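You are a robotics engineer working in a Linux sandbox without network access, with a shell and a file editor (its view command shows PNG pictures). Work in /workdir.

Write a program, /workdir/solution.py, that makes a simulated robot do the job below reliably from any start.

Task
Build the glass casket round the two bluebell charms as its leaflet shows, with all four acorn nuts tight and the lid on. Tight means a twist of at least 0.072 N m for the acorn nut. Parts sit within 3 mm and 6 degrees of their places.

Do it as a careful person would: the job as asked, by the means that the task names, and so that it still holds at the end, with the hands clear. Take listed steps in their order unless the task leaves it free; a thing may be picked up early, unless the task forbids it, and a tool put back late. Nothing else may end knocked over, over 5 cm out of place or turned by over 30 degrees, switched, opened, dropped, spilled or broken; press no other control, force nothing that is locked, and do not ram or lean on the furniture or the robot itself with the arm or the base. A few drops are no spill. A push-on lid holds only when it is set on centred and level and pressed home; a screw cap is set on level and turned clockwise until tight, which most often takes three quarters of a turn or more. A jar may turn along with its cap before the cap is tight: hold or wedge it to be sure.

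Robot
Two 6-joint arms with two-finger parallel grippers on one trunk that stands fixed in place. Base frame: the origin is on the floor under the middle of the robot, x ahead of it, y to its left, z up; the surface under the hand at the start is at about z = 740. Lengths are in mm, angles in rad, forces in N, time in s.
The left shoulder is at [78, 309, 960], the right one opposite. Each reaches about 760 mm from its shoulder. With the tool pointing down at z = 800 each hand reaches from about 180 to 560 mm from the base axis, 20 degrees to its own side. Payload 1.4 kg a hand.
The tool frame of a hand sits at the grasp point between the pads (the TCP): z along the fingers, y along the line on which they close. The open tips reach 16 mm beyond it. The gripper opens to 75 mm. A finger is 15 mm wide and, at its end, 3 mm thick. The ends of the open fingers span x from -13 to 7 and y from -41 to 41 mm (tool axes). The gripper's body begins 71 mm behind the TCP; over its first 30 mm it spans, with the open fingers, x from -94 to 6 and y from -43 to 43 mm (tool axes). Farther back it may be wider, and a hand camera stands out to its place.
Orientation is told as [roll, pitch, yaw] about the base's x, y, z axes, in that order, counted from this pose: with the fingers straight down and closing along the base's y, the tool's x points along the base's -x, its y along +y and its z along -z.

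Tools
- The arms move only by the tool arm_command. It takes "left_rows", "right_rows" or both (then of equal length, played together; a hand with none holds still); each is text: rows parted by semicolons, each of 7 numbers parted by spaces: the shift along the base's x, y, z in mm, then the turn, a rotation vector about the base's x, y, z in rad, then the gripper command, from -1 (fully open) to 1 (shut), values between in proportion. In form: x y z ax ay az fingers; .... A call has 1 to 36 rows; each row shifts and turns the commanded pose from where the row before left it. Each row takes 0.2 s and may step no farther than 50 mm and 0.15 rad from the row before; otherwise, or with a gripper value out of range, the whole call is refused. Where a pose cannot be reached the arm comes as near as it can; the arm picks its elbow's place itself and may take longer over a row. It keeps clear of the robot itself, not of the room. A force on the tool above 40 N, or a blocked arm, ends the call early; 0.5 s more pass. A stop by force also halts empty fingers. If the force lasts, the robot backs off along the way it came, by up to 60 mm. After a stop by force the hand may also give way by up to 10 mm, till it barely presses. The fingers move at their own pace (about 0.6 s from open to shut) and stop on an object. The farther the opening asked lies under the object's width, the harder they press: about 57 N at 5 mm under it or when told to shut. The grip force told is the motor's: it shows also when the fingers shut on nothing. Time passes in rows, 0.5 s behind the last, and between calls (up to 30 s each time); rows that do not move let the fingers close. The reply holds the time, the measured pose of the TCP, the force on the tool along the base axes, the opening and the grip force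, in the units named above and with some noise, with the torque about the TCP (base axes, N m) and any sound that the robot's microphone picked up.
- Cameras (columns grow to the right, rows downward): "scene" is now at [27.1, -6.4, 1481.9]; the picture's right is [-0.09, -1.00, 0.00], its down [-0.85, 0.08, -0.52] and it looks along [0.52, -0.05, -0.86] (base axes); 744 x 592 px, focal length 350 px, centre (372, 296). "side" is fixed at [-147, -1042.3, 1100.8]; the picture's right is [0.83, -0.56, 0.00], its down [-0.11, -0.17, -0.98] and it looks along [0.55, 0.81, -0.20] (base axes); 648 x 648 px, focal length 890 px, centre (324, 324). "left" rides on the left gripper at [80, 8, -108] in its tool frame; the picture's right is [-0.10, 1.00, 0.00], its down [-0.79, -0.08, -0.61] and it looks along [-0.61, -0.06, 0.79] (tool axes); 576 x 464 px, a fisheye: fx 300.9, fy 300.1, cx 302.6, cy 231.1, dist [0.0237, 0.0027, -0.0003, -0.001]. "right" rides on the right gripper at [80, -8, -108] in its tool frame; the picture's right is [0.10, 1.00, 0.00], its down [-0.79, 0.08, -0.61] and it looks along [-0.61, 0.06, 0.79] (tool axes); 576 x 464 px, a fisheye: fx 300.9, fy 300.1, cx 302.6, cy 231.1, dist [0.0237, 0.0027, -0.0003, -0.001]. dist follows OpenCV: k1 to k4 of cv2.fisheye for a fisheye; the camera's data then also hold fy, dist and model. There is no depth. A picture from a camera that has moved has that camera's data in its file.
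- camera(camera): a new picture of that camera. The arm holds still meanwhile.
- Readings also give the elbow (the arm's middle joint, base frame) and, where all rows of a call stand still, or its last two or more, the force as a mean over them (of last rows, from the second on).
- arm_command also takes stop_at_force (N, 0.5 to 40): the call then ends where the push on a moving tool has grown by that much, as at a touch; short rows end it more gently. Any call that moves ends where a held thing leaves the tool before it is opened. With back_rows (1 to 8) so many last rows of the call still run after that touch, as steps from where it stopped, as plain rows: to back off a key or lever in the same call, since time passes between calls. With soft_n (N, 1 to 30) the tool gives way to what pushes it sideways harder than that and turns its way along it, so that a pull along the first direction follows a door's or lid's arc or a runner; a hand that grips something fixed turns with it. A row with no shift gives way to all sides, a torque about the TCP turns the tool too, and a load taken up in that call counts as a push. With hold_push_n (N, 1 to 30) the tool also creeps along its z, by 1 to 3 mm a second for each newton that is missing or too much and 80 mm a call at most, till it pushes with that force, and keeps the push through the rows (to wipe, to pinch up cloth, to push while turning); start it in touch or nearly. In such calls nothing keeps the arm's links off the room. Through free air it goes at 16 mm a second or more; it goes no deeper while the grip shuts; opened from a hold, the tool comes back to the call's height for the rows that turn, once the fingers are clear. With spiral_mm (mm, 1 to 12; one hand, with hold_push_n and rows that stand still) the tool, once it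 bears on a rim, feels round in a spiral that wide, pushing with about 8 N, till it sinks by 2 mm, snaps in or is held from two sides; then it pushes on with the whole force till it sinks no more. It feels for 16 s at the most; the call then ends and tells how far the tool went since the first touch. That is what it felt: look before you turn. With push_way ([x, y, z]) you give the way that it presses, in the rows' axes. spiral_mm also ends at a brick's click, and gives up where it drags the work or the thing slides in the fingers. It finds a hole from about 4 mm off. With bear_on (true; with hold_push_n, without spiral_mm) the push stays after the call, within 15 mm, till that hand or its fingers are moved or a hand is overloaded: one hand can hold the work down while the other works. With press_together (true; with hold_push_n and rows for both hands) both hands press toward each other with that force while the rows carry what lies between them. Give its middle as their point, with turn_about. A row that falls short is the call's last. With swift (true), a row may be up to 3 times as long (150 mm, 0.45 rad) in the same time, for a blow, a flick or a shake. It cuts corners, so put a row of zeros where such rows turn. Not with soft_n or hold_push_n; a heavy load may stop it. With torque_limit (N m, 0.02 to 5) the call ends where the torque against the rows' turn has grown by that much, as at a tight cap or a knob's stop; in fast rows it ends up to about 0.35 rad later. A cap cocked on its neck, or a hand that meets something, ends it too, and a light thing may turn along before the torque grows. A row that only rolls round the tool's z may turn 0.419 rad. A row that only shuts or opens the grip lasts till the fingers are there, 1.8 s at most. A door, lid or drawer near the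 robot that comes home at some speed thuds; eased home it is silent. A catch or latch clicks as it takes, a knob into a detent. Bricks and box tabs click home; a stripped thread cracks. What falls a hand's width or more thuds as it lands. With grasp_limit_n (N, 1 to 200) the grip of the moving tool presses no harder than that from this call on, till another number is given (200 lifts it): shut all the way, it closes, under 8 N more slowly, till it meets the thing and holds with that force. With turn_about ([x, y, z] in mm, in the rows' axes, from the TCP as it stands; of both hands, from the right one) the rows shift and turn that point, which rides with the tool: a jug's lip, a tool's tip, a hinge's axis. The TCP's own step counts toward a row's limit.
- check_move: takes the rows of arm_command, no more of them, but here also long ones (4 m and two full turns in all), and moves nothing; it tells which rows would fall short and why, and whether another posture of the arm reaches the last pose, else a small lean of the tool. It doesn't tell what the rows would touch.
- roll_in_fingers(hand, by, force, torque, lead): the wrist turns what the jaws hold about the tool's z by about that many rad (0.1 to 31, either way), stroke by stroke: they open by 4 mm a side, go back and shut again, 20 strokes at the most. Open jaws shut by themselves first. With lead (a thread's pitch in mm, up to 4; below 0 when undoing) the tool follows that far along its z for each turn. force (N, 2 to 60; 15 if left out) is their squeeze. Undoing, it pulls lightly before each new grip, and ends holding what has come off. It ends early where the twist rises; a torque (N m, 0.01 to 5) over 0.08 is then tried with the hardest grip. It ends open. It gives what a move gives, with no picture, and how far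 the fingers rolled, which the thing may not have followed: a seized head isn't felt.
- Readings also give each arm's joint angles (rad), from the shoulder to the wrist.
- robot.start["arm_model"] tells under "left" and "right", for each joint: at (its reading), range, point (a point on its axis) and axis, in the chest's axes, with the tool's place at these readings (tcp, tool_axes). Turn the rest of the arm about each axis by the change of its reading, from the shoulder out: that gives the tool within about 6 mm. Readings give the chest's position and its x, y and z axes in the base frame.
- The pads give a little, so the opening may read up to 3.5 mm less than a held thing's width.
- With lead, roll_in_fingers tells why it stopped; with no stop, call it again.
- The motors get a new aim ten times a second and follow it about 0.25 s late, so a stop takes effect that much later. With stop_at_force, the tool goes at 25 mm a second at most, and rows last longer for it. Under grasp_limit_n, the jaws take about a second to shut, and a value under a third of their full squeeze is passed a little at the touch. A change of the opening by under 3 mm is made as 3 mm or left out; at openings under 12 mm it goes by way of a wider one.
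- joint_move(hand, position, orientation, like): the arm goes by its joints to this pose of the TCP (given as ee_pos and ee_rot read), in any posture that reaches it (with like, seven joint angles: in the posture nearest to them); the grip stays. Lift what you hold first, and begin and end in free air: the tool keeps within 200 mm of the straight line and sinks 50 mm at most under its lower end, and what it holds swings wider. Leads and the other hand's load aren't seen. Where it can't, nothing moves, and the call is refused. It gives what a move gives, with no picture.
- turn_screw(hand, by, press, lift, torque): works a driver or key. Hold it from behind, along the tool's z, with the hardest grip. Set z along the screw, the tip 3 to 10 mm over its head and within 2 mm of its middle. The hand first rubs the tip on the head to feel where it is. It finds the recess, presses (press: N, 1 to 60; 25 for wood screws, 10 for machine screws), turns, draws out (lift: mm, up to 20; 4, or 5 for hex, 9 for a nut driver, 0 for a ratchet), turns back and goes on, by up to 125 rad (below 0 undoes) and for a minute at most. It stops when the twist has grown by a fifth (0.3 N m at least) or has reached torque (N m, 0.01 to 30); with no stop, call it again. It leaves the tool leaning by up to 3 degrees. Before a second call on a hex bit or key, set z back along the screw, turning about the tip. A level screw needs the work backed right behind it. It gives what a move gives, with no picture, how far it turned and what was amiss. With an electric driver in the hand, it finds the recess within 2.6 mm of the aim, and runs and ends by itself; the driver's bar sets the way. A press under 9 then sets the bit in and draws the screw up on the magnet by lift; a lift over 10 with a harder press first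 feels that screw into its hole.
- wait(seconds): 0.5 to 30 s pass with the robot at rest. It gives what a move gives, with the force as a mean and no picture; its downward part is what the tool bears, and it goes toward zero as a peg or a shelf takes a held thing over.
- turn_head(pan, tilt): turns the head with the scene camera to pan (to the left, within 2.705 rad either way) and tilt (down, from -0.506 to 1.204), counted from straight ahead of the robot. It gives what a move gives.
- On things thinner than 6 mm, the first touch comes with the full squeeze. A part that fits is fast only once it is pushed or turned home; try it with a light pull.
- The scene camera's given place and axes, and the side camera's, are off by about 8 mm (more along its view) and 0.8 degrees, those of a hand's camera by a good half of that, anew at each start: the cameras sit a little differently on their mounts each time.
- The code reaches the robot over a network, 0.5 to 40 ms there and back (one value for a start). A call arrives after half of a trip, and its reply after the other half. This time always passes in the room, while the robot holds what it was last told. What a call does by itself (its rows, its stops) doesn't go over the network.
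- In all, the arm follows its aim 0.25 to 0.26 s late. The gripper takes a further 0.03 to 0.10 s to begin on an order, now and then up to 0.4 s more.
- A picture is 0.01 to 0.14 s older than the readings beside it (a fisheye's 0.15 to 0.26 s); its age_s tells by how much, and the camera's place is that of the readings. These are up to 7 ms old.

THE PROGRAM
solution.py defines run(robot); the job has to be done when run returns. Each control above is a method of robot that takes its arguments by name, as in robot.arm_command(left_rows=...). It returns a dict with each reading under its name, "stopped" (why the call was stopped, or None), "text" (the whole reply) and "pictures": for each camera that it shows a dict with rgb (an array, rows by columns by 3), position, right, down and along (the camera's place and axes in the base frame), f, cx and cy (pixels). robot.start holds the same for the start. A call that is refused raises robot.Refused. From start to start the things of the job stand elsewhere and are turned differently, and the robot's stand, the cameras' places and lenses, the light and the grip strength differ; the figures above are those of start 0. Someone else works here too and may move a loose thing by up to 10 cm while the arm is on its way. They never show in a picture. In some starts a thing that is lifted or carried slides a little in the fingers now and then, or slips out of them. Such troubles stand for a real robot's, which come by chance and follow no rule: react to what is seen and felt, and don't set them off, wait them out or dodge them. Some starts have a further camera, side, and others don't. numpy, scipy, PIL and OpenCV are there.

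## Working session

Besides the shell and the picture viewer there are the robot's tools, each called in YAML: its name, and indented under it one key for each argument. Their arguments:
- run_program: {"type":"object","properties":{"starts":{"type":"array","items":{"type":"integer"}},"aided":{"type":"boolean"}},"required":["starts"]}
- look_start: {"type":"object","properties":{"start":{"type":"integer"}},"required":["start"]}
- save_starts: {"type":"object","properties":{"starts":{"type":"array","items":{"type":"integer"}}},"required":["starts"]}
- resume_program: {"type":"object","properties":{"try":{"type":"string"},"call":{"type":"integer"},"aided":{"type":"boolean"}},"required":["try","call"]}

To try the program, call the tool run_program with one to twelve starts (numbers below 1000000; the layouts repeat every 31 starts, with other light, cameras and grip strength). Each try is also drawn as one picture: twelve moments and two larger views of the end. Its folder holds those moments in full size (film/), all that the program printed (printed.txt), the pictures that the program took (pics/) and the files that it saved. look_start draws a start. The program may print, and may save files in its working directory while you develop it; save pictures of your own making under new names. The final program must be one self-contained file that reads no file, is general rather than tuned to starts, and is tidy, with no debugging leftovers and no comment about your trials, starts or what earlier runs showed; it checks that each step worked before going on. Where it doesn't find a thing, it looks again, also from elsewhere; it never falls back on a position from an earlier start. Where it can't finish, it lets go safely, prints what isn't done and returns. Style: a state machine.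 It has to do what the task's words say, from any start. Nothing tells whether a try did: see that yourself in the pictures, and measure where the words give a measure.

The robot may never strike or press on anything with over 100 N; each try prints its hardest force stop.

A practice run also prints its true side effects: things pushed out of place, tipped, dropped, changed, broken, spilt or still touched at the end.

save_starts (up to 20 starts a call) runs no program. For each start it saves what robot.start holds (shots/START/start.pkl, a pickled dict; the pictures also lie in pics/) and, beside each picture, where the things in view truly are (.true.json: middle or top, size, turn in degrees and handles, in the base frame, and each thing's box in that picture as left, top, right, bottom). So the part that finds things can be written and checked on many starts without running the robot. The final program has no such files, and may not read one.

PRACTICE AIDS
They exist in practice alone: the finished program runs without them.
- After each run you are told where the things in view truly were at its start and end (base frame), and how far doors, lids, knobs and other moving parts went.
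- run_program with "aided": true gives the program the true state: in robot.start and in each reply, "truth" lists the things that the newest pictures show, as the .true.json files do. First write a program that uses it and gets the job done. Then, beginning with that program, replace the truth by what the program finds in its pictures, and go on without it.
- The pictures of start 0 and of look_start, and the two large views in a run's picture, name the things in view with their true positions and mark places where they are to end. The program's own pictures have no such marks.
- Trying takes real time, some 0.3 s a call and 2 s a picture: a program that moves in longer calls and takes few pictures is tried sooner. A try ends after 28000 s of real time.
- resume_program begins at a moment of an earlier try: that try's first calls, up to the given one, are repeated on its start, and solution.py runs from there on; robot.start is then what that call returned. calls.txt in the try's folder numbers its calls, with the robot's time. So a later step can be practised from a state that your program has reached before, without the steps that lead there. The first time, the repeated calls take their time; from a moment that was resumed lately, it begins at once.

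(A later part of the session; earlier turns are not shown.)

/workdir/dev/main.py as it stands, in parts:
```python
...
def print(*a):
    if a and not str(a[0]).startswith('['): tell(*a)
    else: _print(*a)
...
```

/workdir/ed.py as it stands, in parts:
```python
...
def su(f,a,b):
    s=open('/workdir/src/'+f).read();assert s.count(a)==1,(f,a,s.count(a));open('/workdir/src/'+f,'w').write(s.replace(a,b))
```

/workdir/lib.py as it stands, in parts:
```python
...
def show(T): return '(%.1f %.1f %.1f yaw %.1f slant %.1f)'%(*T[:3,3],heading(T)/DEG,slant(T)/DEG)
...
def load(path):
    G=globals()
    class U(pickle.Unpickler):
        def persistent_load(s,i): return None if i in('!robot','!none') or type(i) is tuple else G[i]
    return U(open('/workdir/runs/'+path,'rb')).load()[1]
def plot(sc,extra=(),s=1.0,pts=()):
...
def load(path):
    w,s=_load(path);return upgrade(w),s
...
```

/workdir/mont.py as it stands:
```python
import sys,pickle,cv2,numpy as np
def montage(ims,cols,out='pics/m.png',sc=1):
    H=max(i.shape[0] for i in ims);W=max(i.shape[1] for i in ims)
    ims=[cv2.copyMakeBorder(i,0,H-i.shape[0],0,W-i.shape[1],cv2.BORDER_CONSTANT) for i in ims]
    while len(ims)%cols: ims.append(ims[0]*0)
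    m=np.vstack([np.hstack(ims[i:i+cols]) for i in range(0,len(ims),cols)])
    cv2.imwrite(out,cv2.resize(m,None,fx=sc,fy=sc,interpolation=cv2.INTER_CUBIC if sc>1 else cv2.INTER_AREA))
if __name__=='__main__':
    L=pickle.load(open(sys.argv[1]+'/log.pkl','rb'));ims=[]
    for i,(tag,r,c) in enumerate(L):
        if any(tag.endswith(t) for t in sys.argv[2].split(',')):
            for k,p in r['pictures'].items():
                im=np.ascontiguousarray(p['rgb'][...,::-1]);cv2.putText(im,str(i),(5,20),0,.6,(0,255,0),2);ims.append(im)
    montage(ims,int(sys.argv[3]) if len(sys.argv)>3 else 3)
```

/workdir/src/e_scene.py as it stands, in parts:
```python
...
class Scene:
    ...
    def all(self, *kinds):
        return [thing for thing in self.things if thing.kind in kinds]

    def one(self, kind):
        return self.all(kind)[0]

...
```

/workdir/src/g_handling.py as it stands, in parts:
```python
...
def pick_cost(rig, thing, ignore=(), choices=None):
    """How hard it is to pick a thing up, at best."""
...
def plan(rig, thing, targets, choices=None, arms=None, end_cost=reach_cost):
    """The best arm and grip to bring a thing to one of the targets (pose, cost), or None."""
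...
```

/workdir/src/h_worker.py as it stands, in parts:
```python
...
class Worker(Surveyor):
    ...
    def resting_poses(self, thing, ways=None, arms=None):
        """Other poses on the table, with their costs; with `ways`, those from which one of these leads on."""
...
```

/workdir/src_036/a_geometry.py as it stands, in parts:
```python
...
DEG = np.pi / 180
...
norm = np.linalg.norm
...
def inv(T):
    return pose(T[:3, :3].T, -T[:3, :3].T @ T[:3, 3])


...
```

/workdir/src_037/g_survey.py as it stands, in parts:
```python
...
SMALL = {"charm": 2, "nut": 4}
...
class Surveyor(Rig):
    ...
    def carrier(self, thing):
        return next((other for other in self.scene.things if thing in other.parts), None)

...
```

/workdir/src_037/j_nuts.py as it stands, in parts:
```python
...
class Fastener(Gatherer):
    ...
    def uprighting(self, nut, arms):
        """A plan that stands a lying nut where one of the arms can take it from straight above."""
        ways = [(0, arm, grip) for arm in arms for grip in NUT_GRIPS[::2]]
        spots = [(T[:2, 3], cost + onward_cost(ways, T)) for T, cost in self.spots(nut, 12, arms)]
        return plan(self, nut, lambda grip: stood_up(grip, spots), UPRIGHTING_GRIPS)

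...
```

```bash
cd /workdir; export OMP_NUM_THREADS=1; cat > t.py <<'E'
from lib import *
def say(*a): print(*a)
w,s=load('038_start69/ck_0534_gather_nuts.pkl')
for n in w.scene.all('nut'):
    t=time.time();print(show(n.pose),n.studied,pick_cost(w,n),time.time()-t)
    if pick_cost(w,n)>12:
        for f in (lambda:w.uprighting(n,w.arms),lambda:plan(w,n,w.resting_poses(n))):
            t=time.time();c=f();print('   ',c and (c.cost,c.grip.tilt/DEG),time.time()-t)
cv2.imwrite('pics/m.png',plot(w.scene,s=1.5)[150:1000,200:1500])
E
python3 t.py
```

```text
(599.6 111.1 746.4 yaw -17.2 slant 90.0) True 2.0943951023931953 0.11705994606018066
(504.1 -25.4 746.5 yaw -153.7 slant 90.0) True 1.0568514500629071 0.14356207847595215
(352.1 107.6 746.4 yaw 141.6 slant 90.0) True 1.9758557522649882 0.21477913856506348
(542.8 -96.3 746.5 yaw -140.1 slant 90.0) True inf 0.8664939403533936
    None 0.09261798858642578
    None 0.9212486743927002
```

View /workdir/pics/m.png

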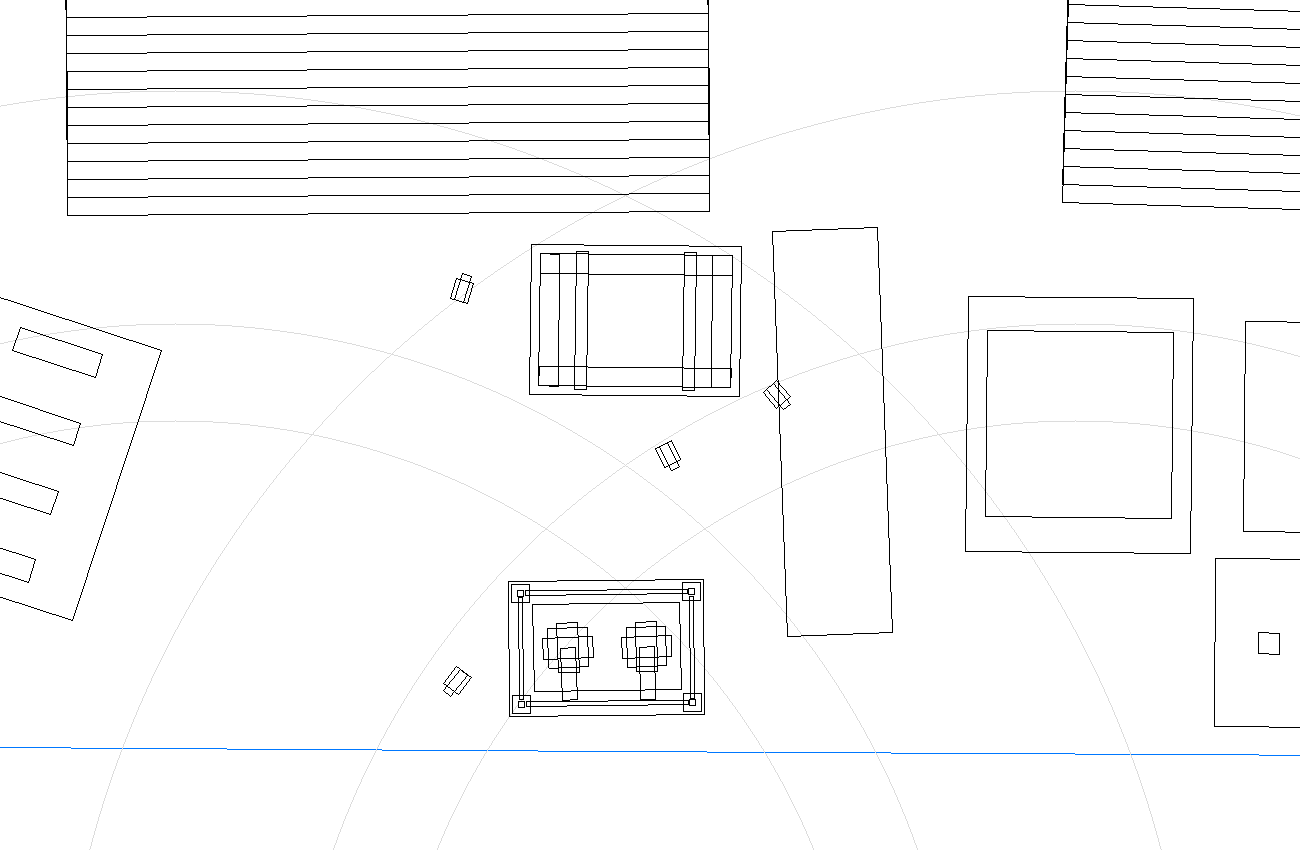

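```bash
cd /workdir; export OMP_NUM_THREADS=1; cat > e1.py <<'E'
from ed import *
su('i_reach.py','''        if thing.kind not in SMALL or self.carrier(self.scene.one("rim")) is not None:
''','''        thing.studied = False
        if thing.kind not in SMALL or self.carrier(self.scene.one("rim")) is not None:
''')
su('f_small.py','0.03 * max(norm(apart[:3]) - 2, 0)','0.04 * max(norm(apart[:3]) - 1.5, 0)')
su('h_worker.py','''            fit = rival
        if fit.score > 0.2:
            arm.hold = inv(arm.pose) @ fit.pose

    def set_down''','''            fit = rival
        if fit.score > 0.2 and (fit is rival or thing.kind != "charm"):
            arm.hold = inv(arm.pose) @ fit.pose

    def set_down''')
E
python3 e1.py; python3 build.py dbg runs/038_start69/ck_0534_gather* runs/036_start68/ck_0416_gather* runs/036_start73/ck_2081* runs/036_start62/ck_1845* QUIET=True MAXSET=6 main
```

```text
038_start69 call 534 time 860.4
036_start68 call 416 time 714.3
036_start73 call 2081 time 3340.6
036_start62 call 1845 time 3051.0
```

resume_program:
  try: "038_start69"
  call: 534
  aided: true

```text
start 69: the program ran to its end; ended at 2380 s after 711 calls; force stops 2, the hardest at 44 N; side effects: casket nut on the floor; picture: runs/039_start69/film.png
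truly, at the start (base frame, mm): casket base middle [556.0, 195.0, 773.0], turned -2.0 degrees; velvet cushion middle [380.0, 198.0, 746.0], turned -60.0 degrees; bluebell charm middle [372.0, -183.0, 753.0], turned 78.0 degrees; bluebell charm middle [683.0, -122.0, 746.0], turned -160.0 degrees; long pane middle [566.0, 377.0, 771.0], turned -108.0 degrees; short pane middle [520.0, 392.0, 771.0], turned -108.0 degrees; long pane middle [475.0, 407.0, 771.0], turned -108.0 degrees; short pane middle [429.0, 422.0, 771.0], turned -108.0 degrees; casket rim middle [585.0, -5.0, 759.0], turned -90.0 degrees; casket lid middle [402.0, -10.0, 753.0], turned -163.0 degrees; acorn nut middle [344.0, 114.0, 747.0], turned 142.0 degrees; acorn nut middle [606.0, 106.0, 747.0], turned -17.0 degrees; acorn nut middle [537.0, -104.0, 755.0], turned -52.0 degrees; acorn nut middle [493.0, -28.0, 747.0], turned -153.0 degrees; pane board middle [498.0, 400.0, 750.0], turned -108.0 degrees; acorn board middle [509.0, -138.0, 744.0], turned -87.0 degrees
truly, at the end (base frame, mm): casket base middle [369.0, 12.0, 773.0], turned -91.0 degrees; velvet cushion middle [369.0, 11.0, 758.0], turned -90.0 degrees; bluebell charm middle [360.0, -16.0, 767.0], turned 94.0 degrees; bluebell charm middle [360.0, 36.0, 767.0], turned 92.0 degrees; long pane middle [407.0, 11.0, 775.0], turned -91.0 degrees; short pane middle [369.0, -45.0, 775.0], turned 180.0 degrees; long pane middle [332.0, 12.0, 775.0], turned 89.0 degrees; short pane middle [369.0, 69.0, 775.0], turned 180.0 degrees; casket rim middle [369.0, 11.0, 800.0], turned -90.0 degrees; casket lid middle [377.0, -434.0, 753.0], turned 179.0 degrees; acorn nut middle [333.0, 69.0, 812.0], turned 86.0 degrees; acorn nut middle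 [10.0, 357.0, 6.0], turned 80.0 degrees; acorn nut middle [332.0, -45.0, 812.0], turned 43.0 degrees; acorn nut middle [407.0, 68.0, 811.0], turned -121.0 degrees; rim board middle [585.0, -5.0, 748.0], turned -90.0 degrees; casket leaflet middle [755.0, 155.0, 873.0], turned -90.0 degrees
[534] gather_nuts: the nut cannot be raked
[756] fit_nuts: the nut was missed by the fingers
[767] fit_nuts: the nut is not where it was
[786] fit_nuts: the nut was missed by the fingers
[1128] fit_nuts: the nut is not where it was
[1184] recover: not found: a nut
[1245] recover: not found: a nut
[1245] END recover setbacks 7 tight 0 seated 11
```

```bash
cd /workdir; grep -v "sight\|  fit \|CHECK\|stroke\|review\|   miss" runs/039_start69/detail.txt | cut -c1-190 | head -150
```

```text
[534] STATE gather_nuts 0 860.4
[534] gather_nuts: the nut cannot be raked
[534] 
[534] STATE recover 24 860.4
[534] STATE gather_nuts 24 860.4
[537]    study r nut 1.12 (545.9 -99.8 754.4 yaw -141.9 slant 90.0) [ 543. -103.]
[539]    study r nut 1.11 (545.7 -99.0 754.4 yaw -137.7 slant 90.0) [ 540. -104.]
[539] take nut right tilt 45 cost 8.39 (545.7 -99.0 754.4 yaw -137.7 slant 90.0) -> (340.0 -204.0 741.1 yaw 80.0 slant 10.0)
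[541]    confirm nut 0.65 [ 0.18 -0.69 -0.98]
[541]    refit nut 1.02 (-0.64 -0.28 0.00 | -0.00 0.00 5.96)
[551]    touch -0.87 (4.86 1.54 -0.87 | 0.38 -1.03 0.07)
[560]    down (1.02 3.73 3.85 | 2.46 -0.60 -0.28)
[564]    study r nut 0.84 (340.4 -201.4 740.0 yaw 0.0 slant 0.0) [ 340. -203.]
[566]    study r nut 0.8 (340.3 -200.8 740.0 yaw -0.0 slant 0.0) [ 340. -201.]
[566] STATE gather_nuts 91 953.7
[566] STATE fit_rim 92 953.7
[566] take rim right tilt 20 cost 16.42 (586.4 -6.8 757.0 yaw 89.4 slant 0.0) -> (368.4 12.6 798.1 yaw 90.5 slant 0.0)
[578]    hold rim 0.31 160 (1.41 -0.52 -3.98 | 0.81 -1.32 0.42) 0.35 160 (0.90 0.05 -0.40 | 0.33 -0.02 -0.05)
[580]    hold rim 0.39 160 (-0.34 -0.22 0.06 | -0.01 0.25 0.53) 0.57 158 (3.41 0.53 -1.06 | 0.62 1.05 0.84)
[591]    hold rim 0.6 158 (-0.21 0.22 0.22 | -0.12 0.04 -0.01) 0.6 158 (0.07 0.04 -0.04 | 0.01 -0.01 0.02)
[601]    hold rim 0.57 158 (0.05 0.07 -0.08 | 0.07 0.02 0.05) 0.57 157 (0.04 0.03 -0.02 | -0.00 -0.01 0.00)
[606]    entry -5.04 (-0.35 -0.44 -5.04 | 0.12 -0.17 -0.15)
[612]    end -1.44 (-0.08 -0.21 -1.44 | 0.12 -0.17 -0.16)
[619]    inspect rim 0.57 401 (-0.64 -0.87 -0.72 | -0.25 -0.30 0.30)
[619] STATE fit_nuts 154 1017.3
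[619] take nut right tilt 0 cost 0.36 (340.3 -200.8 740.0 yaw -0.0 slant 0.0) -> (330.2 -44.7 802.2 yaw 155.9 slant 0.0)
[621]    confirm nut 0.58 [ 0.57 -0.53  0.31]
[621]    refit nut 0.82 (1.20 -0.62 -0.00 | 0.00 -0.01 0.00)
[628]    touch -1.66 (-0.24 0.01 -1.66 | 0.01 -0.05 0.11)
[631]    gripped nut 0.38 16 (-1.21 -0.01 0.00 | 0.00 0.00 0.02)
[663]    on stud 3.31 (0.21 0.25 3.31 | 0.32 -0.08 -0.33)
[670]    started [-0.03 -0.91  2.44] pulled [0.01 0.02 0.15] (-0.73 -0.88 1.95 | -0.31 0.30 -0.25) -10.26
[680] STATE fit_nuts 236 1096.1
[743] take nut left tilt 45 cost 7.51 (352.1 107.6 746.4 yaw 141.6 slant 90.0) -> (352.0 144.0 741.1 yaw -160.0 slant 10.0)
[746]    confirm nut 0.64 [-0.24  0.31 -0.93]
[746]    refit nut -0.01 (0.01 2.62 -0.00 | 0.00 0.00 12.19)
[753]    touch -1.87 (-0.44 0.15 -1.87 | -0.61 -0.73 -0.05)
[754] STOP arm_command stopped in row 1 (left hand): the force on the tool passed its limit at 44 N (the readings are from after the stop); the commanded pose is now the measured one
[756] fit_nuts: the nut was missed by the fingers
[756] 
[756] STATE recover 391 1287.2
[760] overview 0 [('nut', array([499.,  24.])), ('nut', array([341., 113.])), ('nut', array([ 328., -475.])), ('nut', array([ 407., -478.])), ('nut', array([ 361., -477.])), ('nut', array([ 
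[762]    study l charm 0.15 (515.8 11.5 746.4 yaw 162.1 slant 17.3) [501.  24.]
[762]    study l nut 0.97 (506.5 24.7 746.4 yaw -174.2 slant 90.0) [501.  24.]
[764]    study l charm 0.07 (500.8 34.5 740.0 yaw 113.8 slant 0.0) [500.  24.]
[764]    study l nut 1.1 (506.8 25.4 746.4 yaw -169.1 slant 90.0) [500.  24.]
[764] STATE fit_nuts 407 1310.2
[764] take nut right tilt 45 cost 7.83 (504.1 -25.4 746.5 yaw -153.7 slant 90.0) -> (340.0 -204.0 741.1 yaw 80.0 slant 10.0)
[767]    confirm nut -0.26 [ 2.87 -0.89  6.21]
[767] fit_nuts: the nut is not where it was
[767] 
[767] STATE recover 415 1325.2
[770] overview 0 [('nut', array([341., 113.])), ('nut', array([ 328., -475.])), ('nut', array([ 407., -478.])), ('nut', array([ 361., -477.])), ('nut', array([ 386., -477.]))]
[772]    study l charm 0.09 (355.0 119.8 740.0 yaw 51.4 slant 0.0) [348. 112.]
[772]    study l nut 0.93 (350.9 108.6 746.4 yaw 135.2 slant 90.0) [348. 112.]
[774]    study l charm 0.08 (354.3 119.8 740.0 yaw 40.5 slant 0.0) [346. 114.]
[774]    study l nut 1.04 (351.5 108.8 746.4 yaw 139.9 slant 90.0) [346. 114.]
[774] STATE fit_nuts 432 1348.0
[774] take nut left tilt 45 cost 7.51 (351.5 108.8 746.4 yaw 139.9 slant 90.0) -> (352.0 144.0 741.1 yaw -160.0 slant 10.0)
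[776]    confirm nut 0.65 [-0.58 -0.05 -0.98]
[776]    refit nut 1.02 (-1.34 -0.02 -0.00 | 0.01 0.01 -2.73)
[783]    touch -1.65 (-0.11 0.84 -1.65 | -0.28 -0.68 0.12)
[784] STOP arm_command stopped in row 1 (left hand): the force on the tool passed its limit at 43 N (the readings are from after the stop); the commanded pose is now the measured one
[786] fit_nuts: the nut was missed by the fingers
[786] 
[786] STATE recover 442 1366.0
[790] overview 0 [('nut', array([340., 114.])), ('nut', array([ 328., -475.])), ('nut', array([ 413., -478.])), ('nut', array([ 361., -477.])), ('nut', array([ 388., -477.]))]
[792]    study l charm 0.08 (344.9 122.8 746.3 yaw 163.5 slant 24.2) [347. 112.]
[792]    study l nut 0.98 (351.3 108.5 746.4 yaw 136.6 slant 90.0) [347. 112.]
[794]    study l charm 0.09 (355.1 119.7 740.0 yaw 128.1 slant 0.0) [346. 113.]
[794]    study l nut 1.04 (352.1 108.7 746.4 yaw 139.9 slant 90.0) [346. 113.]
[794] STATE fit_nuts 459 1388.2
[794] take nut left tilt 45 cost 7.51 (352.1 108.7 746.4 yaw 139.9 slant 90.0) -> (352.0 144.0 741.1 yaw -160.0 slant 10.0)
[796]    confirm nut 0.65 [-0.59 -0.05 -0.99]
[796]    refit nut 1.0 (-1.54 0.39 -0.00 | 0.00 0.00 -0.67)
[802]    touch -1.45 (-1.27 0.49 -1.45 | -0.12 0.25 0.41)
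[808]    down (-0.60 -0.65 10.50 | 0.01 0.33 -0.14)
[812]    study l nut 0.77 (353.8 145.7 740.0 yaw 0.0 slant 0.0) [353. 145.]
[814]    study l nut 0.83 (354.2 144.4 740.0 yaw 0.0 slant 0.0) [354. 146.]
[814] take nut left tilt 0 cost 0.36 (354.2 144.4 740.0 yaw 0.0 slant 0.0) -> (328.5 66.8 801.4 yaw 71.5 slant 0.0)
[816]    confirm nut 0.54 [0.08 1.13 0.05]
[816]    refit nut 0.82 (-0.71 1.03 0.00 | 0.01 -0.00 -0.00)
[822]    touch -1.24 (0.38 0.28 -1.24 | -0.03 0.19 0.24)
[825]    gripped nut 0.41 19 (0.23 0.03 0.00 | 0.00 -0.01 -0.00)
[841]    on stud 3.33 (-0.22 -0.26 3.33 | -0.14 -0.25 0.10)
[847]    started [-0.68 -0.13  2.28] pulled [0.58 0.25 0.6 ] (-1.37 0.68 1.08 | 0.15 0.42 -0.34) -8.09
[856] STATE fit_nuts 546 1484.8
[923] take nut left tilt 35 cost 13.89 (506.8 25.4 746.4 yaw -169.1 slant 90.0) -> (352.0 144.0 742.1 yaw 180.0 slant 20.0)
[926]    confirm nut 0.56 [-0.94  0.49 -1.35]
[926]    refit nut 0.97 (-0.00 1.51 0.00 | -0.00 0.00 13.44)
[933]    touch -0.45 (0.22 0.74 -0.45 | 0.31 0.08 -0.09)
[941]    down (0.86 -0.66 4.21 | -0.02 -0.20 0.22)
[945]    study l nut 0.78 (357.7 144.3 740.0 yaw 0.0 slant 0.0) [356. 145.]
[947]    study l nut 0.84 (357.1 143.1 740.0 yaw -0.0 slant 0.0) [358. 144.]
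[947] take nut left tilt 0 cost 0.36 (357.1 143.1 740.0 yaw -0.0 slant 0.0) -> (405.1 68.3 802.0 yaw 71.1 slant 0.0)
[949]    confirm nut 0.54 [0.07 1.13 0.04]
[949]    refit nut 0.81 (-0.38 1.43 0.00 | 0.01 -0.00 0.00)
[956]    touch -1.3 (1.19 -0.27 -1.30 | -0.20 -0.24 0.20)
[959]    gripped nut 0.4 17 (-0.07 0.02 0.00 | 0.00 -0.03 -0.03)
[990]    on stud 3.28 (0.37 -0.03 3.28 | -0.34 -0.27 0.05)
[996]    started [-0.63 -0.23  2.75] pulled [-0.39  0.08 -0.71] (-1.96 1.31 1.03 | 0.34 0.56 -0.36) -8.15
[1005] STATE fit_nuts 824 1777.4
[1076] take nut left tilt 30 cost 4.72 (599.6 111.1 746.4 yaw -17.2 slant 90.0) -> (345.0 144.0 746.5 yaw 0.0 slant 90.0)
[1078]    confirm nut 0.76 [-0.89 -2.58 -0.15]
[1078]    refit nut 0.17 (-0.73 -2.58 -0.00 | 0.00 0.01 -2.06)
[1084]    touch -1.04 (-0.47 -0.07 -1.04 | 0.00 0.52 0.27)
[1095]    down (-0.38 0.00 -1.24 | 0.12 -0.10 -0.39)
[1099]    study l nut 0.97 (346.6 145.7 746.4 yaw 1.1 slant 90.0) [351. 146.]
[1101]    study l nut 1.12 (346.1 146.2 746.4 yaw 0.3 slant 90.0) [354. 146.]
[1101] take nut left tilt -35 cost 6.28 (346.1 146.2 746.4 yaw 0.3 slant 90.0) -> (340.0 -192.0 740.5 yaw -60.0 slant 5.0)
[1103]    confirm nut 0.57 [-0.06 -1.15  0.01]
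[1103]    refit nut 1.06 (-0.48 -1.02 0.00 | 0.00 0.01 -2.05)
[1112]    touch 0.45 (-0.61 0.34 0.45 | 0.35 0.92 0.13)
[1121]    down (-73.27 354.81 -0.09 | 42.65 75.19 47.64)
[1122] SOUND ['heard: thud, thud']
[1126]    study l nut 0.39 (292.6 165.0 746.5 yaw 117.7 slant 90.0) [274. 163.]
[1128]    study l nut -0.0 (300.4 161.8 746.5 yaw 177.4 slant 90.0) [274. 163.]
[1128] fit_nuts: the nut is not where it was
[1128] 
[1128] STATE recover 1072 2054.0
[1131] overview 0 [('nut', array([ 328., -475.])), ('nut', array([ 361., -477.])), ('nut', array([ 407., -478.])), ('nut', array([ 386., -477.]))]
[1133]    study r charm 0.17 (338.7 -454.7 746.3 yaw 121.3 slant 18.9) [ 328. -475.]
[1133]    study r nut 0.74 (345.4 -464.3 746.4 yaw -176.1 slant 90.0) [ 328. -475.]
[1135]    study r charm 0.11 (339.0 -451.9 745.4 yaw 126.9 slant 22.9) [ 328. -475.]
[1135]    study r nut 0.77 (344.4 -463.7 746.4 yaw -174.6 slant 90.0) [ 328. -475.]
[1137]    study r charm 0.13 (355.2 -486.5 740.0 yaw 136.4 slant 0.0) [ 361. -477.]
[1137]    study r nut 0.66 (364.8 -464.6 746.4 yaw -178.5 slant 90.0) [ 361. -477.]
[1139]    study r charm 0.1 (349.4 -454.7 746.9 yaw 31.4 slant 22.1) [ 361. -477.]
[1139]    study r nut 0.62 (367.2 -466.6 746.4 yaw 176.9 slant 90.0) [ 361. -477.]
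[1141]    study r charm 0.14 (416.1 -455.7 746.2 yaw 2.1 slant 24.7) [ 407. -478.]
[1141]    study r nut 0.68 (410.6 -465.5 746.4 yaw -174.8 slant 90.0) [ 407. -478.]
[1143]    study r charm 0.05 (388.2 -488.6 740.0 yaw 148.1 slant 0.0) [ 407. -478.]
[1143]    study r nut 0.69 (409.9 -464.7 746.4 yaw -176.9 slant 90.0) [ 407. -478.]
[1145]    study r charm 0.14 (382.8 -488.2 746.5 yaw 132.8 slant 18.7) [ 386. -477.]
[1145]    study r nut 0.66 (385.6 -464.9 746.5 yaw -176.0 slant 90.0) [ 386. -477.]
[1147]    study r charm 0.08 (379.4 -458.1 740.0 yaw -172.1 slant 0.0) [ 386. -477.]
[1147]    study r nut 0.66 (387.6 -465.4 746.4 yaw -177.1 slant 90.0) [ 386. -477.]
[1149] overview 1 []
[1151] overview 2 []
[1154] overview 3 []
[1156] overview 4 []
[1159] overview 5 []
[1161] overview 6 []
[1164] overview 7 []
[1166] overview 8 []
[1168] overview 9 []
[1171] overview 10 []
[1173] overview 11 []
[1175] overview 12 []
[1177] overview 13 []
```

```bash
cd /workdir; ls; ls runs | tail -20; wc -l src/*.py
```

```text
an4.py
an5.py
build.py
bund.py
cal1.py
cal2.py
cal3.py
caldata.pkl
cmp.py
crop.py
dev
dry.py
dry_all.txt
dry_out.txt
e1.py
e2.py
e3.py
e4.py
ed.py
g_base.pkl
g_base.py
g_fing.pkl
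g_fing.py
g_rest.py
kin.py
layouts.pkl
layouts.py
lib.py
lint.py
lst.py
mklay.py
mont.py
ov.pkl
pics
runs
shots
show.py
solution.py
src
src_031
src_036
src_037
start0
sv.py
t.py
t2.py
t3.py
t4.py
t5.py
t6.py
t7.py
t8.py
zoff.py
031_start8
032_start0
033_start0
034_start8
035_start6
036_start62
036_start64
036_start65
036_start66
036_start67
036_start68
036_start69
036_start70
036_start71
036_start73
036_start75
036_start76
037_start69
038_start69
039_start69
   181 src/a_geometry.py
   309 src/b_vision.py
   189 src/c_shapes.py
   305 src/d_arm.py
   261 src/e_scene.py
   178 src/f_chart.py
   114 src/f_sight.py
   110 src/f_small.py
   232 src/g_handling.py
   213 src/g_survey.py
   313 src/h_worker.py
   171 src/i_reach.py
   219 src/j_nuts.py
   311 src/k_builder.py
  3106 total
```

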